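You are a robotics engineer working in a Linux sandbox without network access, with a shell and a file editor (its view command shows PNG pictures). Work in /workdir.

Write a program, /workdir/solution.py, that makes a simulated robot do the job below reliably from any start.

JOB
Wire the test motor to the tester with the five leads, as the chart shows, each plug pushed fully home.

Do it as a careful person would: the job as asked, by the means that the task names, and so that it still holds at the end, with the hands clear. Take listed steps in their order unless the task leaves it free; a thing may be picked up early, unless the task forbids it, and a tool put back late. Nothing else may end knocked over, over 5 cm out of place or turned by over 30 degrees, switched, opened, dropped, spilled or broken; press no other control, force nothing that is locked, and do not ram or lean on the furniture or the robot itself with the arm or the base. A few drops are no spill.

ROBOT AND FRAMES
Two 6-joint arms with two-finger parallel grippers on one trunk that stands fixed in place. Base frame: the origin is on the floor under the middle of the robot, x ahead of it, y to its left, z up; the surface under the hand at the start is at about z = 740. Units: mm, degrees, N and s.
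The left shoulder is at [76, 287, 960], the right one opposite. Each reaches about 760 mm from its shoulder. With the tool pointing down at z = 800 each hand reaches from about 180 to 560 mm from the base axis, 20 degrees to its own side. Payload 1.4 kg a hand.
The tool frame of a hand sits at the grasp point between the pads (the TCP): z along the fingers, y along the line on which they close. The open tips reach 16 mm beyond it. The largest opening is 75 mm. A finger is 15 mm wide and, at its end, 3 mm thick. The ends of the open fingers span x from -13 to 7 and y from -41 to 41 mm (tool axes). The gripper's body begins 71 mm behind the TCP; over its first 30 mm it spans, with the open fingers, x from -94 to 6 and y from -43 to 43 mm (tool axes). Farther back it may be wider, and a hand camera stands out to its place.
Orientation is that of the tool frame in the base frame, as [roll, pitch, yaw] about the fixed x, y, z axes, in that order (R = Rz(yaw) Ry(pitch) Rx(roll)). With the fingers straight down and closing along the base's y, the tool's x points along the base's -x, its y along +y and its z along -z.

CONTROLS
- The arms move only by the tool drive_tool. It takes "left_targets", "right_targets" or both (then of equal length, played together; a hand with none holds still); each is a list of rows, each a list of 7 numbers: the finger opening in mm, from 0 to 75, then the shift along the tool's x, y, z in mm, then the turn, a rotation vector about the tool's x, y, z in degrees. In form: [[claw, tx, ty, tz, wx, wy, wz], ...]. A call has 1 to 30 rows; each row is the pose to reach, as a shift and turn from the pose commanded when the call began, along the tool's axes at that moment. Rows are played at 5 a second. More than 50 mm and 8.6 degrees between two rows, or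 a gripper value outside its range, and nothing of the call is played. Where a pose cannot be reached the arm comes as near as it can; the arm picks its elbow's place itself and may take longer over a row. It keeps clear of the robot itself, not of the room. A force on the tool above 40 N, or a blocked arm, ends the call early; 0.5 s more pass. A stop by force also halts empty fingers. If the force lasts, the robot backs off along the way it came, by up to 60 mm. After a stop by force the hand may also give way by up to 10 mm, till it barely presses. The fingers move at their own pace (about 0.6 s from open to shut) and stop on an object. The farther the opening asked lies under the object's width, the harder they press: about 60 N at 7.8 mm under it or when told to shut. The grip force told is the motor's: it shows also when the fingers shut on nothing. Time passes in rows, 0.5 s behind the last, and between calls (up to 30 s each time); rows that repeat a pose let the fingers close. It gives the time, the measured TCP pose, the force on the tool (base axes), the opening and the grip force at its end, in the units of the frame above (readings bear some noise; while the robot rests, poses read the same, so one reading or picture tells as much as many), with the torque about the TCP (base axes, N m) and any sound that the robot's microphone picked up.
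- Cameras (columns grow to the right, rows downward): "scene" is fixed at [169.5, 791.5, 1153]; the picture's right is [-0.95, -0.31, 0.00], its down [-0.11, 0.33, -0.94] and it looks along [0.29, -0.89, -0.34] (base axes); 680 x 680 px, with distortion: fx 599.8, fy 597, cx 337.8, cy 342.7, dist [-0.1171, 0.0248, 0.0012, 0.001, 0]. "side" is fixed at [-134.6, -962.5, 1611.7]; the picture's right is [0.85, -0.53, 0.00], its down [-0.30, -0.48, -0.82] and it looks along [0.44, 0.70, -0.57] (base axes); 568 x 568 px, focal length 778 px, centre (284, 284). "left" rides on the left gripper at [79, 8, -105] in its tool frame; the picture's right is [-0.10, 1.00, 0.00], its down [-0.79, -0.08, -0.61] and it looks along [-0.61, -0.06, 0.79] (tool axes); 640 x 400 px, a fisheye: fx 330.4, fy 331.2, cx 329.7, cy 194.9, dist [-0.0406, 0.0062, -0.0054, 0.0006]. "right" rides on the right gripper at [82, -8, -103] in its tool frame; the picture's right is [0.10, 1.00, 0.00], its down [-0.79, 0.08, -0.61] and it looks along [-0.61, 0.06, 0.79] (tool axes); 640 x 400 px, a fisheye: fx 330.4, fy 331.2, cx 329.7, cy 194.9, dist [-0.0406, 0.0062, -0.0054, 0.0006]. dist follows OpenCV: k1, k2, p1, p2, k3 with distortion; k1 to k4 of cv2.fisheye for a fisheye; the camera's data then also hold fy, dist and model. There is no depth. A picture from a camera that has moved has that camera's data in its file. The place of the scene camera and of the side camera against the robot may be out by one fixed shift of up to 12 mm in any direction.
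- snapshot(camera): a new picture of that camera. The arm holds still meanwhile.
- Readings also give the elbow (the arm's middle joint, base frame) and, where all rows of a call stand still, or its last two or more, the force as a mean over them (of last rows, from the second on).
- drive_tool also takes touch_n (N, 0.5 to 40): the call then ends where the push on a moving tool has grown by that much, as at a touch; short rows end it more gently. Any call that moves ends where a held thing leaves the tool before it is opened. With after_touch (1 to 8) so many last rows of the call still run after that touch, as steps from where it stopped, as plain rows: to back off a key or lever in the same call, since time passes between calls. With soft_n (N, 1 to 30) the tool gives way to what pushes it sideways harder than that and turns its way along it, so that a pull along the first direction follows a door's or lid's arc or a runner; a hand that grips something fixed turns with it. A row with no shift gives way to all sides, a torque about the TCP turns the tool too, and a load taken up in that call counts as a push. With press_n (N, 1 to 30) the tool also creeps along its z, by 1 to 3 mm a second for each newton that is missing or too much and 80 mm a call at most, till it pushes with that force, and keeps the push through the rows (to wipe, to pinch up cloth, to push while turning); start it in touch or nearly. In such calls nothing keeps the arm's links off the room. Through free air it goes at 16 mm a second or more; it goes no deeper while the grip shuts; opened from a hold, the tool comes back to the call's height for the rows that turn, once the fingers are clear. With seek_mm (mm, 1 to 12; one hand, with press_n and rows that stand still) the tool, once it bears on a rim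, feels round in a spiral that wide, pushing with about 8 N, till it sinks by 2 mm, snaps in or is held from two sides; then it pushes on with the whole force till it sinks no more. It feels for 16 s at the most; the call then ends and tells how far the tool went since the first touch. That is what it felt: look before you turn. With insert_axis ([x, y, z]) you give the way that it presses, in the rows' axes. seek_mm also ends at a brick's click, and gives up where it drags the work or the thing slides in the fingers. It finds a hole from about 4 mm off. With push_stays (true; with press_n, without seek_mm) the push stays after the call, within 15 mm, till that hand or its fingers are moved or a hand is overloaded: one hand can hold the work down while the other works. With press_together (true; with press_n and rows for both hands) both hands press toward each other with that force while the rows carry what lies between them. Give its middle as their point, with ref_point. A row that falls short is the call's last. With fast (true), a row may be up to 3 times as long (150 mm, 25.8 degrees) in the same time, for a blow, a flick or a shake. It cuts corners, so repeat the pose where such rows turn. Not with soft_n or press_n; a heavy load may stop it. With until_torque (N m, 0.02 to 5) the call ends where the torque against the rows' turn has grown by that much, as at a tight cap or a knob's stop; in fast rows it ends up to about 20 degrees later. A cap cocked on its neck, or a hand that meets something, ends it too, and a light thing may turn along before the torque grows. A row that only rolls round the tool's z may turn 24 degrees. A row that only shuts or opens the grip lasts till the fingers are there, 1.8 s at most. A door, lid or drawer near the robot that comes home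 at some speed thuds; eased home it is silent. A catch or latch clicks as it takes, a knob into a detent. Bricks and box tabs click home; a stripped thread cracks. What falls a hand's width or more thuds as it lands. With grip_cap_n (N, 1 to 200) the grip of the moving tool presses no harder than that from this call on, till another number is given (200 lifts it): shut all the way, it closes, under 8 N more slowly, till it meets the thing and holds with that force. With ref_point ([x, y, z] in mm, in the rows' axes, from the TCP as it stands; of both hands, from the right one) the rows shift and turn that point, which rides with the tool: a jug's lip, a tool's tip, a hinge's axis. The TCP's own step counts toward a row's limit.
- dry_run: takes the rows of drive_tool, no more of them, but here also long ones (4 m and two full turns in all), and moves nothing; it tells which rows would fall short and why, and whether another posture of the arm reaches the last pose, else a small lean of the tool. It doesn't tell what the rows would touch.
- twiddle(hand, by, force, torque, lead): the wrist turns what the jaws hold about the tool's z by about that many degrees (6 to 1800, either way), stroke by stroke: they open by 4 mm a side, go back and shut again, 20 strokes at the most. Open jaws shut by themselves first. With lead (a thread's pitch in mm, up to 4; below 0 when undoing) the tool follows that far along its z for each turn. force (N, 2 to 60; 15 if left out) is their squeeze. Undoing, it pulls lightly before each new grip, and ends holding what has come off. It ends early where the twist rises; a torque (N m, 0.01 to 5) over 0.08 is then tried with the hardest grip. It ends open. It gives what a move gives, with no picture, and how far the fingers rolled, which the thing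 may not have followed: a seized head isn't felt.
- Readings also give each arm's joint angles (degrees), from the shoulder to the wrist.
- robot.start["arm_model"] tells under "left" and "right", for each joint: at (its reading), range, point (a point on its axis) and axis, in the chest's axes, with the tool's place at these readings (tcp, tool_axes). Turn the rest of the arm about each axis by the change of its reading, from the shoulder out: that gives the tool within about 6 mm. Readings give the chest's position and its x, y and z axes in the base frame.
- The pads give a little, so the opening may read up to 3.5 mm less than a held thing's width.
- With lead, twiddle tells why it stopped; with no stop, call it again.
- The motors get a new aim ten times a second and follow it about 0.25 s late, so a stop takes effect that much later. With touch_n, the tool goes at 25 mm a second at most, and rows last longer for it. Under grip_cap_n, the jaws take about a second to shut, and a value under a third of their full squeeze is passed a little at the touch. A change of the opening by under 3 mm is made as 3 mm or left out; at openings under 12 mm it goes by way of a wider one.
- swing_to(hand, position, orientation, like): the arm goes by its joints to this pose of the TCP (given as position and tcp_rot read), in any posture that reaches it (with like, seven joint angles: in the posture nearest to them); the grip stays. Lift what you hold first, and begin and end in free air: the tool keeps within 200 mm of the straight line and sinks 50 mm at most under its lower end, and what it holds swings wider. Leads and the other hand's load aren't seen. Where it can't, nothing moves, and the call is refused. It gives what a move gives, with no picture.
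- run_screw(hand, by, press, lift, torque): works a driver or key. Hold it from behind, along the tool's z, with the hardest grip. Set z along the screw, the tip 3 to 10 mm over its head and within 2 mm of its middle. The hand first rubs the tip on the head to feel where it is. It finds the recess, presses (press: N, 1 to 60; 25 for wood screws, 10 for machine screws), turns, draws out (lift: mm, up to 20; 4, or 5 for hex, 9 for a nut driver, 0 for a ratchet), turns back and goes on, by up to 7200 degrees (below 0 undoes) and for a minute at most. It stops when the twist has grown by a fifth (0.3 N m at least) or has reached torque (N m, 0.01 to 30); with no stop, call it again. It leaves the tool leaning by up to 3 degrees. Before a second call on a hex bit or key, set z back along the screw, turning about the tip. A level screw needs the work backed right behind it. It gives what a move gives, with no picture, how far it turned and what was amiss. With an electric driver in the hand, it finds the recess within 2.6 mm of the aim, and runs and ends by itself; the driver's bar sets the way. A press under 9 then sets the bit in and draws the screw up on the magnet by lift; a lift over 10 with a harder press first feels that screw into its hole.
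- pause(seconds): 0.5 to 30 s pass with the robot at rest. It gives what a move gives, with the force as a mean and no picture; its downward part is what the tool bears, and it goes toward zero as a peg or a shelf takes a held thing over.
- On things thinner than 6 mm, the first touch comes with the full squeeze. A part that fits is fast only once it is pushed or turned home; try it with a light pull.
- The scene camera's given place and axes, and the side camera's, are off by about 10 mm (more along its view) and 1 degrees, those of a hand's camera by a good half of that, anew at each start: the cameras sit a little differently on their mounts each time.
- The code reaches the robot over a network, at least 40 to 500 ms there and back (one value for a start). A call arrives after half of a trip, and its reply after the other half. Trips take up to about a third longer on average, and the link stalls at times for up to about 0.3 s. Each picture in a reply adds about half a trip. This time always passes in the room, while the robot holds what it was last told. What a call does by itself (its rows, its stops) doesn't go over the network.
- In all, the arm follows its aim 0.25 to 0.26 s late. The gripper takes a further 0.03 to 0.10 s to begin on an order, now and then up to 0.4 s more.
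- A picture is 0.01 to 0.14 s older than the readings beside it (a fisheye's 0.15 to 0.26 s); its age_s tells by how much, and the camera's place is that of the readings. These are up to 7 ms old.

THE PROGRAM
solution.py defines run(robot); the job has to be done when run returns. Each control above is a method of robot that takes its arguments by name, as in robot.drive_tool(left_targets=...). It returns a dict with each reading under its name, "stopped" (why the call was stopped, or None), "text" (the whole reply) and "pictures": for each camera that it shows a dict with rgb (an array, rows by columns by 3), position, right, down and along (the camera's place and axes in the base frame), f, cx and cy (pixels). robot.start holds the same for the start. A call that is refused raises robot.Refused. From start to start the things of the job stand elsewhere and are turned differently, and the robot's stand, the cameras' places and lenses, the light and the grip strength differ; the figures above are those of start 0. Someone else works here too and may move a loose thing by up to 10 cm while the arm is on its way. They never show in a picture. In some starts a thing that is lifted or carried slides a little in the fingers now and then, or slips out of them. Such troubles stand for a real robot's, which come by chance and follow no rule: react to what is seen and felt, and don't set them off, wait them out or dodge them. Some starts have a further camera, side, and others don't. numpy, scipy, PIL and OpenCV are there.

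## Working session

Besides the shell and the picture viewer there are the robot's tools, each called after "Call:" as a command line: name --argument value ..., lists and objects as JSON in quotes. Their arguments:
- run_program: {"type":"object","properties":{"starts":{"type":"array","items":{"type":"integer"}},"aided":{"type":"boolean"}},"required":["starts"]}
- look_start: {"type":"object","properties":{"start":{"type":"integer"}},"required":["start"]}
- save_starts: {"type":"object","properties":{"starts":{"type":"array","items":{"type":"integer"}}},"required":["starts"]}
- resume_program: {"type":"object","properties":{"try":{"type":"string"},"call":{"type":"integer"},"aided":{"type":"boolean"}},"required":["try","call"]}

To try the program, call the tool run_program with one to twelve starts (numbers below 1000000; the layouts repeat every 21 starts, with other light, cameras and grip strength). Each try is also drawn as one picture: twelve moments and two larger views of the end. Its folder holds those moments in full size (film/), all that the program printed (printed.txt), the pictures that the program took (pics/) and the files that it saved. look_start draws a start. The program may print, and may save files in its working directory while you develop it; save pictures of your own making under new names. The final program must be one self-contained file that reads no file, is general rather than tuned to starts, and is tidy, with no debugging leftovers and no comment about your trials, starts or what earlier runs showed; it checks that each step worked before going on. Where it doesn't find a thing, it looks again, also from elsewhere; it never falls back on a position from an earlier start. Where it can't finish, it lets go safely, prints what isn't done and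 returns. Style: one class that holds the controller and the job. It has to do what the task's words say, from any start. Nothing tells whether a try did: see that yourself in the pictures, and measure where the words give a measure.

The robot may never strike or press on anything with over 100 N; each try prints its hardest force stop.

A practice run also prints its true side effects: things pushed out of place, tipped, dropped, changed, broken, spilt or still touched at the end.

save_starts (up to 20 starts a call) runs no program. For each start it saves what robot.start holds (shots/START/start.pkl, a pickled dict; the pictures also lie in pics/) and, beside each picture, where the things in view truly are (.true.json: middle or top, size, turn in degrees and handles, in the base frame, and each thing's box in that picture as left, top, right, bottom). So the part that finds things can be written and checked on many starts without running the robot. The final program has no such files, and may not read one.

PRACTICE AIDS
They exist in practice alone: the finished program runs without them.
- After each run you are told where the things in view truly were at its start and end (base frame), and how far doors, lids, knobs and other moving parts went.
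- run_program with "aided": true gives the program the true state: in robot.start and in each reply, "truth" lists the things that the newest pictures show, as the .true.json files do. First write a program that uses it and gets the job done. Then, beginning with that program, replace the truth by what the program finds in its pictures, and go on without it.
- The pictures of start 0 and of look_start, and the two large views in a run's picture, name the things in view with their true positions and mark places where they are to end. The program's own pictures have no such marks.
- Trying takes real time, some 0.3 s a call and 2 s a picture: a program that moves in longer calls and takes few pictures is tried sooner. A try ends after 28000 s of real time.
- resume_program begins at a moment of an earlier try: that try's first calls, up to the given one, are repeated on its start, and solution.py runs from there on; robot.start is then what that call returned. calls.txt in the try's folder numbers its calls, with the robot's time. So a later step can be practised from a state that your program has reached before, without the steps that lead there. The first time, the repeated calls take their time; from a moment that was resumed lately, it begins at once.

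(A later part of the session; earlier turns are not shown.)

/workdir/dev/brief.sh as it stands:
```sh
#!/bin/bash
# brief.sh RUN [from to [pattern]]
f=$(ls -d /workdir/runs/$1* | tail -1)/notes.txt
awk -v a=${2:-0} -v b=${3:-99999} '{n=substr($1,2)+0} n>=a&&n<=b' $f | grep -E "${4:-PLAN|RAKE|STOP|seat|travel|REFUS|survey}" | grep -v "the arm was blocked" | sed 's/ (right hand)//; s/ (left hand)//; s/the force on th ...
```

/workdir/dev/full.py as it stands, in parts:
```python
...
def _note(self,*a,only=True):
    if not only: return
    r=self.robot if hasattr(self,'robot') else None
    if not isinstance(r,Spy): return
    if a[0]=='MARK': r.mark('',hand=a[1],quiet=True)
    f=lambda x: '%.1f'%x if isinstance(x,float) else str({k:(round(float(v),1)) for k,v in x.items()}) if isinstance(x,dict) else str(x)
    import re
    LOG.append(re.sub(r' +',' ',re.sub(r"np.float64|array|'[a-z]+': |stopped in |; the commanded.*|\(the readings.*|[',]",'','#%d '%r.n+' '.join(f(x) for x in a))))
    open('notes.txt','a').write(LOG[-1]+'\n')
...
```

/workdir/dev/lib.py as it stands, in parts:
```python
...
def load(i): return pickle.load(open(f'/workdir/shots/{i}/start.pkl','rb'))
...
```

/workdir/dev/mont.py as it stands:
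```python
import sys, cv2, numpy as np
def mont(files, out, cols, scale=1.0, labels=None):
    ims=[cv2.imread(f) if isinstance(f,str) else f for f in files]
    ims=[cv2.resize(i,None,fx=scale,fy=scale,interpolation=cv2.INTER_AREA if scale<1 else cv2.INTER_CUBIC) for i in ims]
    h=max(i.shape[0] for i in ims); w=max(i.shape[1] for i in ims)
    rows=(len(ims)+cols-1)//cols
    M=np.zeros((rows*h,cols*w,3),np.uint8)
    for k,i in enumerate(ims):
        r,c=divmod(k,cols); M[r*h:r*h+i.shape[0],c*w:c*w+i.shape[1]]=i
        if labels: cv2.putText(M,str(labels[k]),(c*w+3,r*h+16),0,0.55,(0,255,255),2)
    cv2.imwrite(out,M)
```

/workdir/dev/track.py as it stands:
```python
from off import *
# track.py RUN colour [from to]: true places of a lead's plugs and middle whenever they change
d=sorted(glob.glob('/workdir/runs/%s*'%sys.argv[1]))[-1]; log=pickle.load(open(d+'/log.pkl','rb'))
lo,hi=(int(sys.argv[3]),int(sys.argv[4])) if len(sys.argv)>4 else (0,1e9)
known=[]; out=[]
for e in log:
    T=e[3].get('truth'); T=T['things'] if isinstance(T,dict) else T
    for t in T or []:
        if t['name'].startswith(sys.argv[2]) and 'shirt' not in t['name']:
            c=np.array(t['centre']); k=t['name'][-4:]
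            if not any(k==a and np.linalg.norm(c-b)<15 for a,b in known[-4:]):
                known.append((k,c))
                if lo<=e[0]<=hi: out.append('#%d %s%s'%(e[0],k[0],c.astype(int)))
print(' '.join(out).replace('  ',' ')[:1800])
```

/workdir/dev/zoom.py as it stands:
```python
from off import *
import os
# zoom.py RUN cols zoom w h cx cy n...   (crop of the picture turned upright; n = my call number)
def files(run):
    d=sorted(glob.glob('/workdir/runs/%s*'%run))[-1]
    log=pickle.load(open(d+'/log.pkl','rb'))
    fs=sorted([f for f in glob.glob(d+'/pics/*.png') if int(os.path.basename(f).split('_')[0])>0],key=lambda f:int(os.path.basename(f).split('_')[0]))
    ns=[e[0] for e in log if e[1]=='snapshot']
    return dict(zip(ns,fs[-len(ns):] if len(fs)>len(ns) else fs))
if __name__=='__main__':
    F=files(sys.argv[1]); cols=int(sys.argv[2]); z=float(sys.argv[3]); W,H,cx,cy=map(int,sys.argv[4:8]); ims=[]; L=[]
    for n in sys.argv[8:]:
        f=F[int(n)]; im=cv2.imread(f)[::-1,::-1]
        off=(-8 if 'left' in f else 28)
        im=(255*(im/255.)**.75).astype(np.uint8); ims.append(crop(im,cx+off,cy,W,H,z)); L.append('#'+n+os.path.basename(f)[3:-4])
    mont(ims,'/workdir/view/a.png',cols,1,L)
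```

View /workdir/view/a.png

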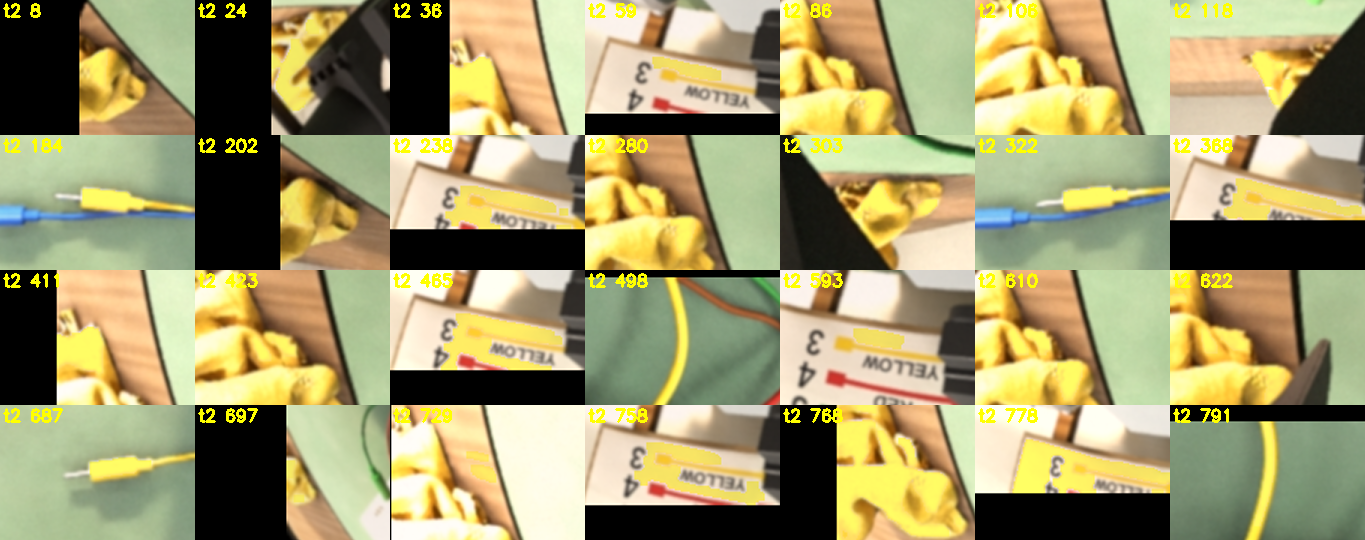

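```bash
cd /workdir && W=150 dev/brief.sh 026_start2 0 9999 "PLAN|RAKE|STOP|seat|travel|REFUS|over|raked" | awk '{printf "%s\n", substr($0,1,100)}' | head -48;  cd dev; python3 track.py 026_start2 blue | cut -c1-700
```

```text
#36 PLAN brown (motor 1) right {12 41 10 0 -9.4 26.1 14.1 8.1} None
#83 PLAN brown (motor 1) right {12 41 0 0 -9.4 26.1 6.1 6.3} None
#111 seat (motor 1) 8 0.70 -1.4 (430 -238 785 y0 p-0) T(419 -242 785 t90)
#115 PLAN red (motor 3) right {155 -30 0 0 0 30.4 9.1 13.1} (([ 289.1 -360.9 746.5]) (-114.108612875
#133 PLAN green (tester 2) right {0 41 0 0 -9.4 23 21.8 3.7} None
#160 seat (tester 2) 9 0.73 0.8 (425 -11 785 y1 p-0) T(419 -15 785 t90)
#164 PLAN green (motor 4) right {0 41 0 0 -9.4 23 18.7 1.3} None
#191 seat (motor 4) 8 0.74 0.3 (430 -373 785 y1 p-0.2) T(419 -377 785 t90)
#195 PLAN yellow (tester 4) right {0 41 0 0 -9.4 23 21.7 1.3} None
#222 seat (tester 4) 8 0.76 1.4 (426 -101 785 y0 p0.1) T(419 -105 785 t90)
#226 PLAN brown (tester 0) right {0 41 0 0 -9.4 23 21.6 3.3} None
#256 seat (tester 0) 7 0.74 0.9 (424 79 785 y1 p0) T(419 75 785 t90)
#260 PLAN red (tester 3) right {0 41 0 0 -9.4 23 21.3 4.9} None
#281 seat (tester 3) 6 0.75 0.9 (426 -56 785 y1 p0.1) T(419 -60 785 t89)
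#285 PLAN red (motor 3) right {0 41 0 0 -9.4 23 21.8 5.3} None
#308 seat (motor 3) 7 0.74 0.1 (430 -328 785 y1 p-0.1) T(419 -332 785 t90)
#312 PLAN yellow (motor 2) right {0 41 0 0 -9.4 23 13.9 1.3} None
#341 seat (motor 2) 6 0.74 -0.4 (430 -284 785 y1 p-0.1) T(419 -287 785 t90)
#345 PLAN blue (motor 0) right {-24 41 -10 0 -9.4 30 1.1 20.8} None
#386 PLAN blue (motor 0) right {0 41 -24 0 0 23 6.1 16.2} (([ 269.1 -451.4 746.5]) (-104.42514300290
#408 PLAN blue (motor 0) right {0 41 0 0 -9.4 23 21.5 1.3} None
#430 PLAN blue (motor 0) right {0 15 0 0 8 23 12.6 1.6} (([ 269.1 -453.4 746.5]) (-102.4374651827338
#450 PLAN blue (motor 0) right {0 41 0 0 -9.4 23 21.7 1.3} None
#477 seat (motor 0) 5 0.74 2.4 (426 -194 785 y0 p-0.2) T(416 -197 785 t90)
#492 seat (motor 4) 5 0.73 0.3 (430 -373 785 y1 p-0.2) T(419 -377 785 t90)
#494 seat (motor 3) 5 0.75 0.2 (430 -328 785 y1 p-0.1) T(419 -332 785 t90)
#496 seat (motor 2) 5 0.75 -0 (429 -284 785 y1 p0.1) T(419 -287 785 t90)
#498 seat (motor 1) 5 0.70 -1.5 (430 -238 785 y1 p0) T(419 -242 785 t90)
#500 seat (motor 0) 5 0.73 2.4 (426 -194 785 y1 p-0.1) T(416 -197 785 t90)
#502 seat (tester 4) 6 0.75 0.5 (427 -101 785 y0 p0.2) T(419 -105 785 t90)
#504 seat (tester 3) 6 0.75 1 (426 -56 785 y1 p0.1) T(419 -60 785 t90)
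#506 seat (tester 2) 6 0.73 0.9 (425 -11 785 y1 p0.1) T(419 -15 785 t90)
#508 seat (tester 0) 6 0.73 0.7 (424 79 785 y0 p-0.1) T(419 75 785 t90)
#1 l[ 192 -171 742] #1 p[179 103 746] #1 p[ 205 -445 746] #359 l[ 194 -185 748] #359 p[ 203 -455 776] #361 l[ 218 -147 752] #361 p[179 88 747] #361 p[ 383 -202 791] #364 p[ 401 -198 780] #368 l[ 207 -135 749] #377 l[ 176 -123 739] #377 p[177 89 747] #377 p[ 369 -199 782] #378 l[ 190 -191 747] #378 p[ 201 -456 776] #379 p[ 195 -456 748] #380 p[176 82 747] #400 l[ 225 -196 751] #400 p[ 260 -458 776] #401 p[ 256 -456 747] #418 l[ 179 -116 739] #418 p[174 96 748] #418 p[ 377 -204 793] #422 l[ 230 -193 748] #422 p[170 72 747] #422 p[ 259 -455 777] #423 p[ 254 -456 750] #460 l[ 178 -111 740] #460 p[166 100 750] #460 p[ 377 -202 792] #463 p[ 397 -198 783] #472 l[ 198 -111 747] #472 p[ 413 -197 785]
```

```bash
cd /workdir && W=150 dev/brief.sh 026_start5 0 9999 "PLAN|RAKE|STOP|seat|travel|REFUS|over|raked|survey" | sed 's/ T(.*//; s/stopped in//' | awk '{printf "%s\n", substr($0,1,88)}' | head -75; grep survey runs/026*/notes.txt | sed 's/.*\] ((\[/((/' | cut -c1-100
```

```text
#20 survey [10 10 10 10 10 10 9 10 9 5] [0.4 0.3 0.3 0.5 0.3 0.3 0.2 1.6 0.3 0.4] (([420
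#36 PLAN green (tester 2) right {-12 41 -10 0 -9.4 26.1 10.4 8.1} None
#61 seat (tester 2) 9 0.71 0.7 (407 40 785 y0 p-0.1)
#65 PLAN yellow (motor 2) right {0 41 0 0 -9.4 23 21.4 2.5} None
#92 seat (motor 2) 9 0.73 0.5 (409 -233 785 y0 p-0.1)
#96 PLAN green (motor 4) right {0 41 0 0 -9.4 23 21.3 1.3} None
#120 PLAN green (motor 4) right {0 41 0 0 -9.4 23 21.5 1.3} None
#147 seat (motor 4) 8 0.70 5.6 (404 -322 785 y0 p-0.2)
#157 seat (motor 4) 8 0.71 -0.8 (411 -322 785 y0 p-0.3)
#161 PLAN brown (motor 1) right {12 41 0 0 -9.4 26.1 21.6 12.3} None
#182 STOP right row 19: force at 44 N 
#185 RAKE blue left [166.9 183.5 761.9]
#186 STOP right row 4: force at 48 N 
#187 STOP right row 4: force at 53 N 
#188 STOP right row 4: force at 49 N 
#193 over [-12.6 1.8 8.5 0.8 3.5 0.6]
#194 raked [-57.2 8.3 31.4 4. 10.3 -0.6]
#198 STOP right row 6: force at 47 N 
#199 PLAN red (tester 4) right {0 41 0 0 -9.4 23 12.7 4.9} None
#233 seat (tester 4) 8 0.74 6.5 (402 -50 785 y0 p-0.1)
#243 seat (tester 4) 8 0.74 0.5 (408 -51 785 y0 p-0)
#247 PLAN brown (motor 1) right {12 41 0 0 -9.4 26.1 21.3 3.9} None
#269 STOP right row 2: force at 41 N 
#270 STOP right row 25: force at 41 N 
#273 STOP right row 17: force at 43 N 
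#275 STOP right row 18: force at 42 N 
#277 STOP right row 17: force at 41 N 
#281 STOP right row 23: force at 44 N 
#286 STOP right row 18: force at 40 N 
#291 STOP right row 25: force at 40 N 
#296 STOP right row 21: force at 41 N 
#298 STOP right row 19: force at 41 N 
#309 PLAN brown (motor 1) right {0 15 0 5 0 23 28.9 9} (([ 310.4 -319. 746.5]) (-36.4492
#323 STOP right row 9: force at 46 N 
#335 STOP right row 7: force at 46 N 
#346 RAKE blue left [167.4 183.4 761.5]
#352 over [-12. 2.2 8.1 0.5 4. 0.6]
#353 raked [-59. 8.4 31.6 3.9 10.8 -0.7]
#358 PLAN yellow (tester 3) right {0 41 0 0 -9.4 23 21.6 1.3} None
#367 PLAN brown (tester 0) right {0 41 0 0 -9.4 23 21.6 2.5} None
#391 seat (tester 0) 7 0.72 0.8 (406 129 785 y0 p-0.1)
#395 PLAN yellow (tester 3) right {0 41 0 0 -9.4 23 21.7 1.3} None
#424 seat (tester 3) 6 0.78 0.9 (407 -5 785 y-0 p-0.1)
#428 PLAN red (motor 3) right {-12 41 0 0 -9.4 26.1 15.2 8.3} None
#436 STOP right row 5: force at 40 N 
#454 seat (motor 3) 7 0.73 1.7 (408 -277 785 y0 p-0.1)
#458 PLAN brown (motor 1) right {0 41 0 0 -9.4 23 20 4.1} None
#497 seat (motor 1) 6 0.71 9.3 (400 -188 785 y0 p-0.2)
#507 seat (motor 1) 6 0.71 -0 (409 -188 785 y0 p-0.1)
#522 seat (motor 4) 6 0.18 -1.8 (412 -322 785 y0 p0.2)
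#524 seat (motor 3) 7 0.73 1.6 (408 -277 785 y0 p-0.1)
#526 seat (motor 2) 7 0.75 0.2 (409 -233 785 y1 p-0.1)
#528 seat (motor 1) 7 0.71 -1.3 (410 -188 785 y1 p-0.2)
#530 seat (tester 4) 6 0.74 0.7 (407 -50 785 y0 p0)
#532 seat (tester 3) 6 0.74 0.5 (407 -6 785 y0 p-0)
#534 seat (tester 2) 6 0.69 2.6 (405 40 785 y0 p-0.1)
#536 seat (tester 0) 6 0.72 0.6 (406 129 785 y0 p-0.2)
((537.5 33.5]) (-0.3)) (([ 535.6 -238.4]) (-0.3)) 181.5
((439.1 -10.7]) (0.8)) (([ 442.5 -283.1]) (0.8)) 185.5
((420.4 39.7]) (0.4)) (([ 422.3 -232.4]) (0.4)) 171.8
((540.7 122.5]) (-1.4)) (([ 533.4 -149.7]) (-1.5)) 181.6
```

```bash
cd /workdir && W=150 dev/brief.sh 026_start5 161 186 . | cut -c1-150; cd dev; python3 track.py 026_start5 green 100 400| cut -c1-500; python3 - <<'EOF'
import pickle
log=pickle.load(open('../runs/026_start5/log.pkl','rb'))
print([(e[0],e[2]['camera'][0]) for e in log if e[1]=='snapshot' and 155<e[0]<345])
for e in log:
    if 176<=e[0]<=188 and e[1]!='snapshot': r=e[3]; print(e[0],r['right_position'],r['right_tcp_rot'],r['right_wrist_force'],r['right_finger_gap'])
EOF
```

```text
#161 scan brown 2.64 (293 260 746 y90 p0) T(307 257 747 t90) brown 2.13 (289 -284 746 y-92 p-0) T(301 -288 747 t90) red 2.61 (241 -421 746 y-90 p0.1) 
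#161 PLAN brown (motor 1) right {12 41 0 0 -9.4 26.1 21.6 12.3} None
#165 spot 0.65 0.76 53 (293 -290 744 y-94 p1) T(301 -288 747 t90)
#167 down 1.5 [-3.3 -1.8 2.7 -0.2 0.7 0.2] [-0.5 2.5 5.8]
#168 gap 11.5 [7.6 0. 4.7] [ 0. -0.4]
#170 held 0.39 0.39 [ 7.9 -0.3 5.5] [-0.8 -0.1]
#173 sight 5 False tip [-27.4 -22.9 2.2] bias [-0.3 -1.5 0.4 -0.2 0. -0.2] (366 -209 788 y-3 p-0.6) T(376 -214 786 t91)
#175 sight 5 False tip [-13.4 -19.3 -8.9] bias [-0.8 -2.7 1. -0.3 0.3 -0.5] (380 -206 777 y-2 p-2) T(391 -211 776 t90)
#179 down 1.5 [-2.9 -0.3 2.5 -0. 0.7 0.2] [-3.3 0.7 4.2]
#181 MARK right
#182 STOP right row 19: force at 44 N 
#185 scan brown 2.61 (294 256 746 y88 p0.1) T(308 254 747 t90) brown 2.60 (291 -289 746 y-87 p-0.1) T(303 -292 747 t90) red 2.61 (232 126 746 y90 p-0.
#185 RAKE blue left [166.9 183.5 761.9]
#186 STOP right row 4: force at 48 N 
#105 p[ 339 -420 774] #107 l[ 292 -140 756] #107 p[ 375 -328 791] #108 p[419 35 785] #111 l[ 319 -158 756] #111 p[ 340 -419 780] #112 p[ 335 -420 751] #130 l[ 291 -141 759] #130 p[419 35 785] #130 p[ 374 -327 790] #133 p[ 397 -329 785] #142 p[ 412 -326 785] #143 l[ 305 -142 759] #143 p[419 35 785] #171 l[ 333 -135 770] #177 l[ 322 -150 767] #177 p[ 418 -327 785] #182 l[ 353 -184 837] #182 p[418 34 785] #202 l[ 337 -171 780] #249 l[ 330 -162 765] #249 p[ 417 -327 785] #258 l[ 337 -149 774] #258 p
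[(157, 'r'), (159, 'r'), (161, 'l'), (165, 'r'), (170, 'r'), (173, 'r'), (175, 'r'), (183, 'r'), (185, 'l'), (191, 'l'), (197, 'l'), (199, 'r'), (204, 'r'), (213, 'r'), (216, 'r'), (218, 'r'), (220, 'r'), (222, 'r'), (224, 'r'), (233, 'r'), (243, 'r'), (245, 'r'), (247, 'l'), (251, 'r'), (257, 'r'), (260, 'r'), (262, 'r'), (264, 'r'), (266, 'r'), (268, 'r'), (272, 'r'), (274, 'r'), (276, 'r'), (278, 'r'), (283, 'r'), (285, 'r'), (287, 'r'), (289, 'r'), (293, 'r'), (295, 'r'), (297, 'r'), (299, 'r'), (307, 'r'), (309, 'l'), (313, 'r'), (324, 'r'), (326, 'l'), (328, 'r'), (330, 'l'), (332, 'r'), (334, 'l'), (336, 'r'), (338, 'l'), (340, 'r'), (342, 'l'), (344, 'r')]
176 [355.6, -206.2, 792.1] [-173.9, 42.0, -177.1] [1.7, -0.5, 0.2] 11.5
177 [297.9, -264.5, 785.9] [177.9, 41.0, 98.1] [-0.2, -0.8, 0.1] 11.5
178 [294.4, -266.8, 760.5] [178.2, 41.4, 97.7] [-0.3, 0.3, 1.2] 11.5
179 [295.4, -266.5, 758.0] [178.3, 41.5, 98.3] [-3.3, 0.7, 4.2] 11.5
180 [292.1, -267.5, 758.2] [179.8, 41.7, 99.6] [-2.0, 1.7, 4.8] 26.2
181 [299.0, -265.8, 786.2] [177.2, 41.4, 97.2] [-0.8, 0.6, -1.0] 26.5
182 [323.3, -308.5, 893.0] [170.1, 10.4, 166.9] [2.7, 3.1, -6.1] 1.3
184 [323.0, -308.2, 892.8] [170.4, 10.4, 167.1] [3.3, 2.8, -6.4] 1.3
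186 [332.2, -315.1, 892.2] [158.3, 12.4, 170.8] [1.0, 5.6, -4.8] 1.3
187 [330.1, -316.5, 892.0] [153.1, 13.1, 173.7] [3.2, 6.3, -5.0] 1.3
188 [329.5, -317.3, 891.7] [150.0, 13.7, 175.8] [3.8, 6.7, -6.8] 1.3
```

```bash
cd /workdir/dev; python3 zoom.py 026_start5 3 0.75 640 400 300 200 165 170 173 175 183 185
```

```text
(no output)
```

View /workdir/view/a.png

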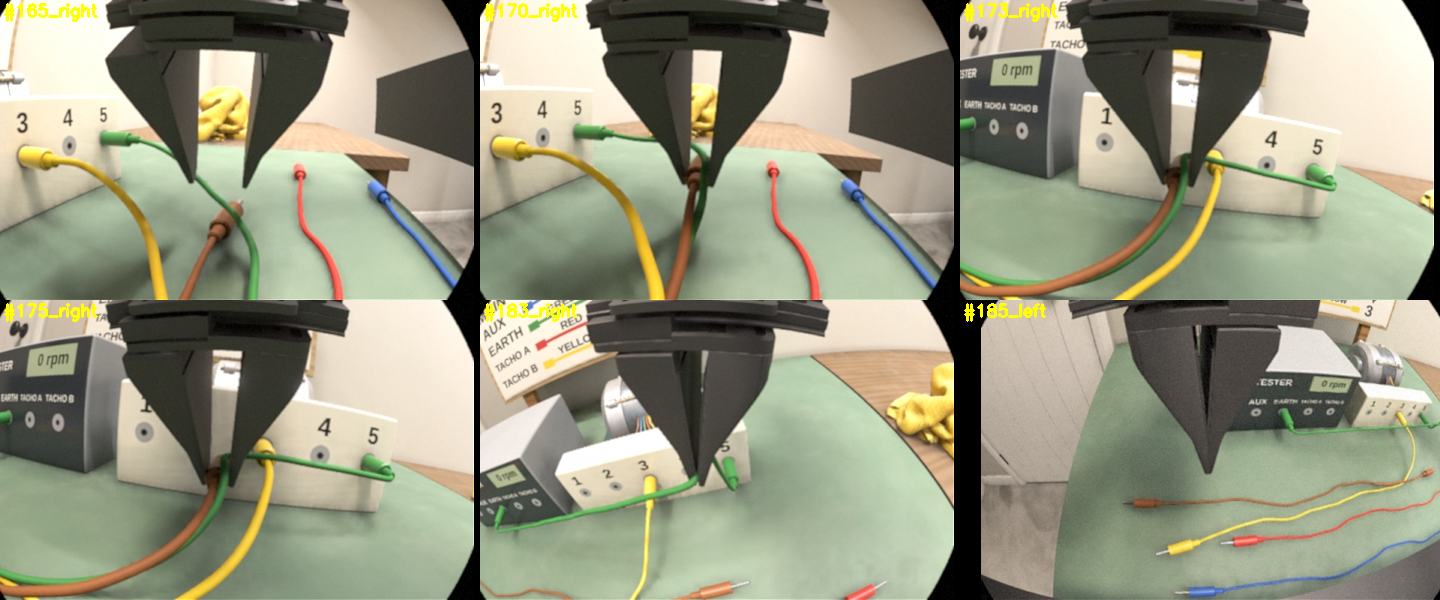

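```bash
cd /workdir && W=150 dev/brief.sh 026_start16 0 330 "PLAN|RAKE|STOP|seat|travel|REFUS|over|raked" | sed 's/ T(.*//; s/stopped in//' | awk '{printf "%s\n", substr($0,1,100)}' | head -40;  W=150 dev/brief.sh 026_start16 24 75 . | cut -c1-130 | head -24
```

```text
#36 PLAN brown (motor 1) right {0 15 24 5 0 23 6.7 20.1} (([ 445.6 -328.7 746.5]) (-86.5395562447392
#41 STOP right row 11: force at 41 N 
#42 STOP right row 9: force at 44 N 
#43 STOP right row 9: force at 45 N 
#44 STOP right row 13: force at 44 N 
#45 STOP right row 13: force at 42 N 
#46 STOP right row 13: force at 41 N 
#47 STOP right row 13: force at 42 N 
#48 STOP right row 13: force at 44 N 
#55 PLAN red (motor 3) right {12 41 0 0 -9.4 26.1 21.3 6.7} None
#80 seat (motor 3) 9 0.73 -0.5 (523 -283 785 y-0 p-0.2)
#84 PLAN brown (motor 1) right {0 15 24 5 0 23 7.5 18.2} (([ 445.6 -329.5 746.5]) (-86.1757743923932
#89 STOP right row 11: force at 41 N 
#90 STOP right row 10: force at 45 N 
#91 STOP right row 10: force at 45 N 
#92 STOP right row 14: force at 42 N 
#99 PLAN red (tester 3) right {0 41 0 0 -9.4 23 21.3 5.3} None
#120 PLAN red (tester 3) right {0 41 0 0 -9.4 23 21.4 5.3} None
#145 seat (tester 3) 9 0.75 0.7 (524 -11 785 y-1 p-0.1)
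#149 PLAN brown (motor 1) right {0 15 24 0 0 23 1.5 22.1} (([ 445.6 -330.5 746.5]) (-86.036350637765
#154 STOP right row 11: force at 40 N 
#155 STOP right row 9: force at 44 N 
#156 STOP right row 9: force at 45 N 
#157 STOP right row 14: force at 42 N 
#158 STOP right row 2: force at 40 N 
#168 PLAN green (tester 2) right {-12 41 0 0 -9.4 26.1 21.3 3.1} None
#196 seat (tester 2) 8 0.72 0.6 (524 34 785 y-1 p-0.2)
#200 PLAN brown (tester 0) left {-24 41 -10 0 -9.4 30 9.5 10.9} None
#239 PLAN brown (tester 0) left {-24 41 -10 0 -9.4 30 12.5 10.9} None
#275 PLAN brown (tester 0) left {0 15 -12 0 0 23 11.1 8.4} (([445.6 212. 746.5]) (49.934916405713565
#295 PLAN green (motor 4) right {24 41 0 0 -9.4 30 10.3 5.5} None
#326 seat (motor 4) 8 0.72 -0.8 (523 -328 785 y-0 p-0.2)
#330 PLAN yellow (tester 4) right {0 41 0 0 -9.4 23 21.3 4.5} None
#24 dict_items([(brown ((tester 0) (motor 1))) (red ((tester 3) (motor 3))) (yellow ((tester 4) (motor 2))) (green ((tester 2) (mo
#24 MARK left
#36 scan brown 2.65 (516 211 746 y87 p-0) T(511 215 746 t90) brown 2.62 (522 -331 746 y-87 p0) T(519 -332 746 t90) red 2.69 (281 2
#36 PLAN brown (motor 1) right {0 15 24 5 0 23 6.7 20.1} (([ 445.6 -328.7 746.5]) (-86.53955624473929))
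#40 spot 0.67 0.85 93 (521 -335 742 y-85 p-0.4) T(519 -332 746 t90)
#41 STOP right row 11: force at 41 N 
#42 STOP right row 9: force at 44 N 
#43 STOP right row 9: force at 45 N 
#44 STOP right row 13: force at 44 N 
#45 STOP right row 13: force at 42 N 
#46 STOP right row 13: force at 41 N 
#47 STOP right row 13: force at 42 N 
#48 STOP right row 13: force at 44 N 
#48 down -10.5 [-0.2 13.1 71.6 4.5 -2.7 3.9] [-0.2 -0.5 0]
#49 gap 0 [ 43.3 0. -41.1] [ 0. 31.1]
#51 MARK right
#55 scan brown 2.59 (514 211 746 y88 p0.1) T(511 215 746 t90) brown 1.95 (520 -323 747 y-88 p-0.1) T(519 -332 746 t90) red 2.14 (2
#55 PLAN red (motor 3) right {12 41 0 0 -9.4 26.1 21.3 6.7} None
#59 spot 0.75 0.87 45 (281 -306 745 y-90 p-0.2) T(281 -304 746 t90)
#61 down 1.5 [-3.9 -1.7 1.6 -0.2 0.5 -0. ] [-1.3 1.3 7.3]
#62 gap 11.5 [10.2 0. 4.6] [ 0. -0.4]
#64 held 0.74 0.74 [12.8 0.3 4.1] [-0. -0.5]
#67 sight 9 False tip [-22.4 1.7 9.7] bias [ 0.8 0.6 0.6 0.1 -0. -0.1] (484 -281 794 y-1 p0.5) T(477 -281 795 t90)
#69 sight 10 True tip [-4.4 0.3 -0.9] bias [ 0.8 1.2 1.3 0.2 0. -0.1] (502 -283 784 y-0 p-0.4) T(496 -282 785 t89)
```

```bash
cd /workdir/dev; python3 - <<'EOF'
import pickle
log=pickle.load(open('../runs/026_start16/log.pkl','rb'))
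for e in log:
    if 38<=e[0]<=42 and e[1]!='snapshot': r=e[3]; print(e[0],r['right_position'],r['right_tcp_rot'],r['right_wrist_force'],r['right_torque'],r['right_finger_gap'],r['right_joint angles'],r['right_elbow'],(r['stopped'] or '')[:250])
EOF
W=150 ../dev/brief.sh 026_start16 200 240 . | cut -c1-120 | sed 's/bias.*\]//' | head -24; python3 zoom.py 026_start16 3 0.75 640 400 300 200 40 204 51
```

```text
38 [510.9, -320.5, 829.5] [154.6, 15.5, 88.2] [-17.4, 0.6, 25.2] [0.12, -0.31, 0.04] 22.8 [-3.1, 26.9, 0.0, 111.5, 15.1, 103.4, 82.0] [199.0, -307.0, 1196.0] 
39 [510.7, -320.1, 832.1] [154.7, 15.2, 88.4] [-1.0, 0.4, 3.3] [0.02, -0.04, 0.0] 23.4 [-3.2, 26.5, 0.0, 111.3, 15.7, 103.0, 81.9] [198.2, -308.1, 1196.0] 
41 [506.7, -319.0, 829.8] [154.3, 14.1, 90.1] [0.2, -0.4, 1.7] [0.01, 0.01, 0.01] 23.2 [-3.9, 26.0, 0.0, 113.0, 13.9, 100.9, 80.1] [196.0, -308.9, 1196.9] stopped in row 11 (right hand): the force on the tool passed its limit at 41 N (the readings are from after the stop); the commanded pose is now the measured one
42 [506.4, -317.6, 829.7] [154.3, 13.7, 90.5] [0.0, -0.6, 0.7] [0.01, 0.04, -0.01] 23.2 [-3.9, 26.0, 0.0, 113.1, 13.8, 100.4, 80.0] [195.0, -308.9, 1197.0] stopped in row 9 (right hand): the force on the tool passed its limit at 44 N (the readings are from after the stop); the commanded pose is now the measured one
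#200 scan brown 2.35 (521 -333 746 y-85 p-0.1) T(519 -332 746 t90) brown 2.25 (512 210 746 y88 p0.1) T(511 215 746 t90) 
#200 PLAN brown (tester 0) left {-24 41 -10 0 -9.4 30 9.5 10.9} None
#204 spot 0.61 0.73 57 (520 215 746 y89 p0.2) T(511 215 746 t90)
#208 down -1.5 [ 1.6 -1.1 3.3 -0. -0.5 -0.2] [-1.6 0.7 3.4]
#214 down -1.5 [ 1.7 -0.3 1.9 -0.2 -0.3 -0. ] [-2.3 1.2 3]
#215 gap 10.9 [10.6 0. 4.2] [0. 4.6]
#217 held 0.47 0.53 [11.9 -1.3 4.4] [-1.4 4.6]
#220 sight 6 False tip [-21.1 2.2 11.7]  (488 126 796 y1 p0.9) T(487 131 793 t89)
#222 sight 7 True tip [-9.8 -0.4 -1.3]  (499 123 784 y0 p-0.5) T(502 129 780 t88)
#222 held 0.46 0.55 [11.9 -1.3 4.4] [-1.4 4.6]
#224 sight 6 True tip [-8. 1. -7.5]  (501 125 778 y-2 p-1.7) T(501 131 775 t87)
#224 held 0.48 0.55 [11.9 -1.3 4.4] [-1.4 4.6]
#226 sight 7 True tip [-7.7 0.9 -2.6]  (501 125 783 y-0 p-1) T(502 130 780 t89)
#226 held 0.45 0.53 [11.9 -1.3 4.4] [-1.4 4.6]
#228 sight 7 True tip [-6.5 2.5 -4.3]  (502 126 781 y-0 p-0.9) T(502 132 780 t94)
#228 held 0.40 0.49 [21.8 -2. -4.3] [-2.3 -3.1]
#233 down -1.5 [ 1.1 -0.3 3.4 0.1 -0.3 -0. ] [0.3 -0.7 2.8]
#235 MARK left
#239 scan brown 2.61 (521 215 747 y75 p-0) T(518 219 746 t90) brown 2.45 (520 -322 746 y-86 p0.1) T(518 -322 747 t90) ye
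#239 PLAN brown (tester 0) left {-24 41 -10 0 -9.4 30 12.5 10.9} NoneTraceback (most recent call last):
  File "/workdir/dev/zoom.py", line 13, in <module>
    f=F[int(n)]; im=cv2.imread(f)[::-1,::-1]
      ~^^^^^^^^
KeyError: 51
```

View /workdir/view/a.png

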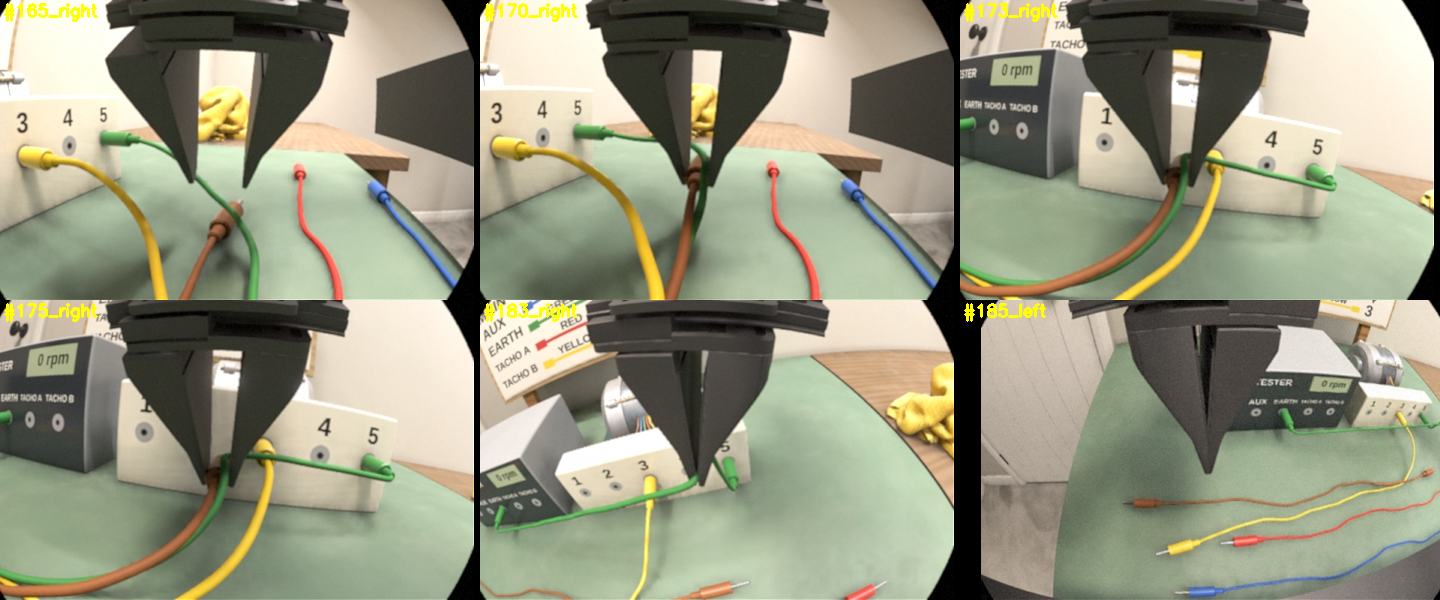

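```bash
cd /workdir/dev; sed -i 's/f=F\[int(n)\]; im=/n=str(min(F,key=lambda k:abs(k-int(n)))); f=F[int(n)]; im=/' zoom.py; python3 zoom.py 026_start16 4 1.3 290 260 310 200 204 217 222 228 243 252 257 263; W=150 ../dev/brief.sh 026_start16 240 275 "spot|gap|held|down" | cut -c1-120
```

```text
#243 spot 0.71 0.92 58 (526 220 745 y75 p-0.3) T(518 219 746 t90)
#246 down 1.5 [-1.7 0.7 2.4 0.1 0.2 -0.1] [-2.1 -0.5 4.4]
#247 gap 11.4 [10.4 0. 3.8] [0. 4.3]
#249 held 0.54 0.60 [11.6 -0. 4.2] [-0.9 4.4]
#256 held 0.52 0.60 [11.6 -0. 4.2] [-0.9 4.4]
#265 held 0.42 0.61 [17.8 -0.8 7.8] [-1.7 26.4]
#269 down 1.5 [ 1.6 -2.3 4.4 -0.1 -0.6 -0.2] [-2.9 1.4 2.9]
```

View /workdir/view/a.png

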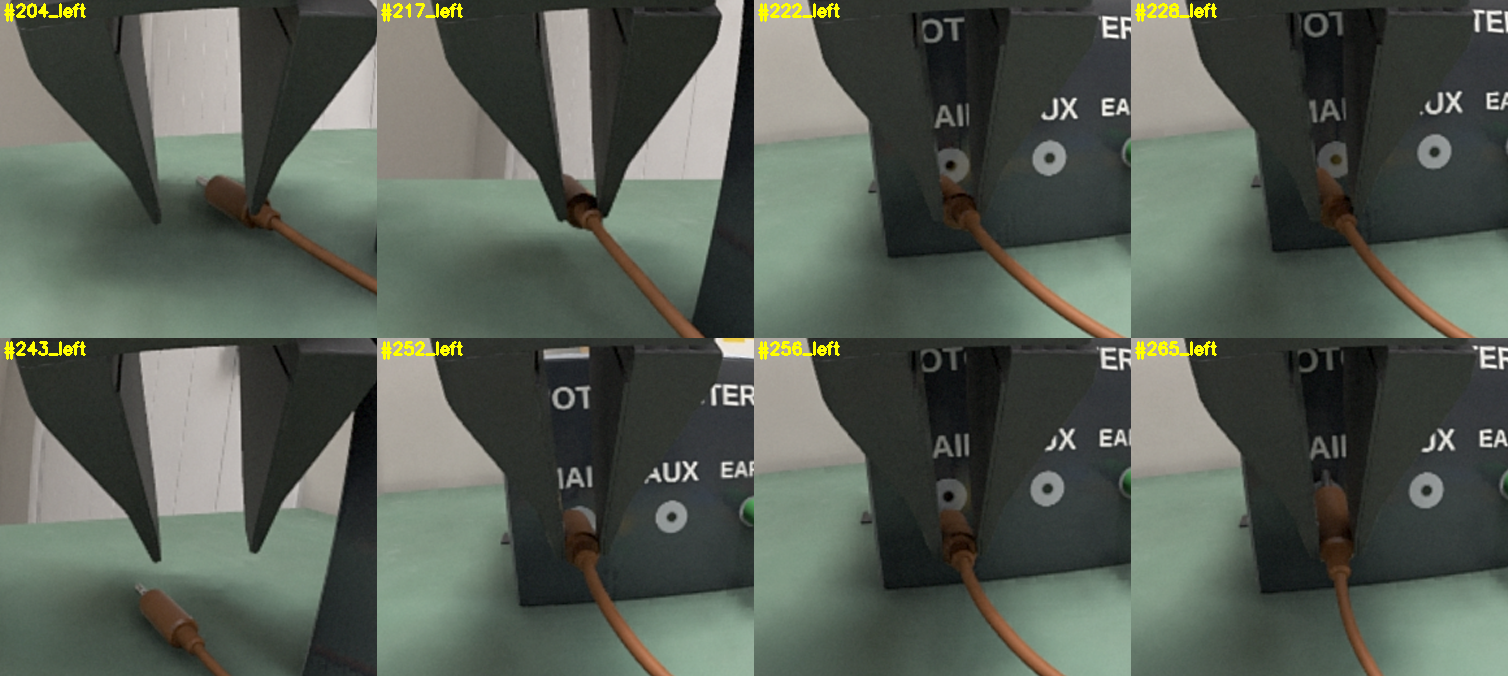

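```bash
cd /workdir/dev; python3 - <<'EOF'
import pickle,numpy as np
np.set_printoptions(precision=1,suppress=True)
log=pickle.load(open('../runs/026_start5/log.pkl','rb'))
for i,e in enumerate(log):
    if 347<=e[0]<=354 and e[1]!='snapshot': r=e[3]; print(e[0],r['left_position'],r['left_tcp_rot'],'aim',log[i+1][4]['left'][1],r['left_wrist_force'],r['left_torque'],r['left_joint angles'],(r['stopped'] or '')[:50],[k for k in r if 'reach' in k])
print(log[347][3].get('text','')[:100])
import off
print(off.load(5)['arm_model']['left']['range'])
EOF
python3 zoom.py 026_start5 2 1 640 400 320 200 349 356
```

```text
347 [207.2, 225.6, 937.3] [-177.1, 2.4, -178.8] aim [202.  229.8 934.3] [1.7, -0.8, -0.2] [0.02, 0.0, -0.02] [19.5, -17.4, 0.0, 128.7, 65.5, 88.2, 20.7]  []
348 [227.5, 169.4, 812.5] [-177.7, -32.4, -179.9] aim [226.3 174.1 805.2] [0.0, 0.4, 1.5] [0.01, 0.0, -0.04] [22.8, 36.5, 0.0, 112.3, 60.7, 75.8, 19.8]  []
349 [227.6, 169.5, 812.8] [-177.7, -32.4, -179.8] aim [227.5 169.4 812.5] [0.1, 0.2, 0.6] [0.01, -0.03, 0.01] [22.8, 36.4, 0.0, 112.3, 60.8, 75.8, 19.9]  []
351 [196.9, 172.2, 790.1] [-178.8, -33.5, -179.1] aim [195.3 171.5 788.5] [1.0, -0.2, 0.8] [0.0, 0.04, -0.04] [24.7, 37.1, 0.0, 120.0, 53.3, 75.1, 21.9]  []
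352 [161.4, 174.7, 761.9] [-179.0, -37.2, -178.6] aim [168.3 172.2 748.1] [-0.2, 0.6, 4.5] [0.0, -0.02, -0.03] [26.7, 41.8, 0.0, 126.1, 45.5, 72.6, 23.1]  []
353 [183.8, 181.4, 783.8] [176.1, -43.7, -176.8] aim [183.8 181.4 783.8] [-0.7, -0.4, -0.3] [0.02, 0.04, 0.02] [24.2, 46.4, 0.0, 115.1, 60.2, 75.2, 20.1] stopped in row 12 (left hand): the arm was blocked []
354 [186.3, 190.4, 800.6] [173.5, -46.1, -176.8] aim [251.2 173.  783.4] [-4.7, -0.3, -1.0] [0.12, 0.27, 0.01] [23.5, 46.1, 0.0, 113.0, 66.0, 77.3, 18.6]  []
time_s: 637.9
left_position: [227.5, 169.4, 812.5]
left_tcp_rot: [-177.7, -32.4, -179.9]
left_wrist_
[[-148.0, 173.0], [-88.0, 118.0], [0.0, 0.0], [2.0, 175.0], [-88.0, 88.0], [2.0, 178.0], [-118.0, 118.0]]
```

View /workdir/view/a.png

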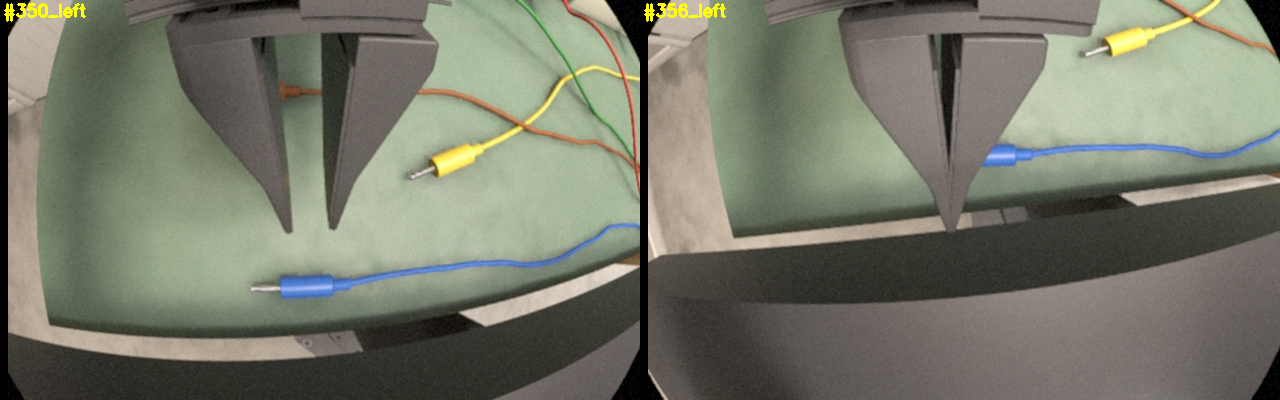

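```bash
cd /workdir && W=150 dev/brief.sh 026_start2 458 477 "sight|press|seat|STOP" | cut -c1-140 | sed 's/bias.*\]//' | tail -7;  W=150 dev/brief.sh 026_start5 436 454 "sight|press|seat|STOP" | cut -c1-140 | sed 's/bias.*\]//' | tail -5; grep -h -B3 "seat" runs/026*/notes.txt | grep -E "24\)|26\)|seat" | awk '/press/{s=($NF=="SNAP")?"S":"n"; tip=$0; sub(/.*tip/,"",tip)} /seat/{if(s!=""){t=$0; sub(/.*T\(/,"",t); split(t,a," "); print s, $3,$4,$7, a[1]%100}; s=""}' | sort | awk '{printf "%s | ", $0} END{print ""}' | fold -w 200
```

```text
#466 sight 6 True tip [-2.8 -1.2 -0.3]  (409 -195 785 y1 p-0) T(399 -199 784 t92)
#468 sight 6 True tip [-2.9 -1.3 0.6]  (409 -195 786 y1 p0) T(399 -199 785 t92)
#470 sight 5 True tip [-1.4 0.7 -1. ]  (411 -193 784 y1 p-0.3) T(399 -197 784 t92)
#471 press (6 3.5) tip [ 4.4 -0.1 -0.2] 
#472 press (12 8) tip [14.3 -0.3 3.2] 
#473 press ((20.332811491959664) 24) tip [15.5 0.1 1.8] 
#477 seat (motor 0) 5 0.74 2.4 (426 -194 785 y0 p-0.2) T(416 -197 785 t90)
#447 sight 6 True tip [-2.9 -0. 0.3]  (391 -278 785 y0 p0.3) T(397 -283 785 t89)
#448 press (6 3.5) tip [7.7 1.1 1.4] 
#449 press (12 8) tip [15.5 0.4 2.5] 
#450 press ((21.527525014248692) 24) tip [16.3 1. 0.7] 
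#454 seat (motor 3) 7 0.73 1.7 (408 -277 785 y0 p-0.1) T(416 -282 785 t90)
S (motor 0) -0.7 19 | S (motor 0) -1.1 19 | S (motor 1) -0.0 19 | S (motor 1) -1.4 19 | S (motor 1) -5.3 19 | S (motor 2) -0.2 19 | S (motor 2) -0.4 19 | S (motor 2) -0.5 19 | S (motor 2) 0.5 17 | S (
motor 3) -0.5 19 | S (motor 3) 0.1 19 | S (motor 3) 0.4 19 | S (motor 4) -0.3 19 | S (motor 4) -0.8 18 | S (motor 4) -0.8 19 | S (motor 4) 0.3 19 | S (tester 0) 0.8 19 | S (tester 0) 0.9 19 | S (teste
r 0) 0.9 19 | S (tester 1) 0.7 19 | S (tester 1) 1.2 19 | S (tester 2) 0.6 19 | S (tester 2) 0.7 19 | S (tester 2) 0.7 19 | S (tester 2) 0.8 19 | S (tester 3) 0.6 19 | S (tester 3) 0.7 19 | S (tester 
3) 0.9 19 | S (tester 3) 0.9 19 | S (tester 4) 0.5 19 | S (tester 4) 0.6 19 | S (tester 4) 0.8 19 | S (tester 4) 1.4 19 | n (motor 0) 2.4 16 | n (motor 1) 9.3 10 | n (motor 3) 1.7 16 | n (motor 3) 4.2
 15 | n (motor 4) 5.6 13 | n (tester 0) -1.4 28 | n (tester 0) 10.8 19 | n (tester 2) 5.7 13 | n (tester 4) 6.5 12 | 
```

```bash
cd /workdir/dev && python3 - <<'EOF'
import pickle,numpy as np
log=pickle.load(open('../runs/026_start5/log.pkl','rb'))
for i,e in enumerate(log):
    if 86<=e[0]<=92 and e[1]!='snapshot': r=e[3]; print(e[0],r['right_position'],r['right_tcp_rot'],r['right_wrist_force'],r['right_finger_gap'],(r['stopped'] or '')[:50],r.get('heard'))
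last=None
for e in log:
    T=e[3].get('truth')
    if T:
        T=T['things'] if isinstance(T,dict) else T
        s=[(t['name'][0],t['centre'][0]) for t in T if 'plug' in t['name'] and t['centre'][2]>780 and t['centre'][0]>405 and t['name'][0]=='y' and t['centre'][1]<-200]
        if s and s!=last: print(e[0],s,end=' '); last=s
print(); print([t for t in T if 'plug' in t['name']][0])
EOF
```

```text
86 [385.8, -235.3, 802.2] [-178.7, 44.8, -179.6] [-3.2, -0.4, -0.9] 11.5  None
87 [394.0, -236.2, 802.7] [-178.8, 45.3, -179.7] [-7.0, -0.9, -3.0] 11.5  None
88 [397.8, -235.2, 802.4] [-179.0, 43.9, -179.8] [1.3, 0.5, -4.0] 11.5 stopped in row 7 (right hand): the arm was blocked snap
89 [401.0, -235.1, 804.5] [-179.1, 44.8, -180.0] [-0.3, 0.3, 0.2] 26.5  None
90 [398.1, -237.2, 859.6] [-178.1, 25.8, -179.2] [-0.9, 0.6, -0.8] 26.5  None
91 [398.1, -237.2, 859.6] [-178.1, 25.8, -179.2] [-1.3, -0.8, 0.1] 26.5  None
87 [('y', 412.0)] 88 [('y', 417.0)] 174 [('y', 418.0)] 177 [('y', 417.0)] 258 [('y', 418.0)] 279 [('y', 419.0)] 280 [('y', 418.0)] 
{'name': 'brown plug', 'centre': [419.0, 125.0, 785.0], 'size': [13.0, 13.0, 58.0], 'yaw': -96.0, 'tilt': 90, 'foot_top_z': [778.0, 792.0]}
```

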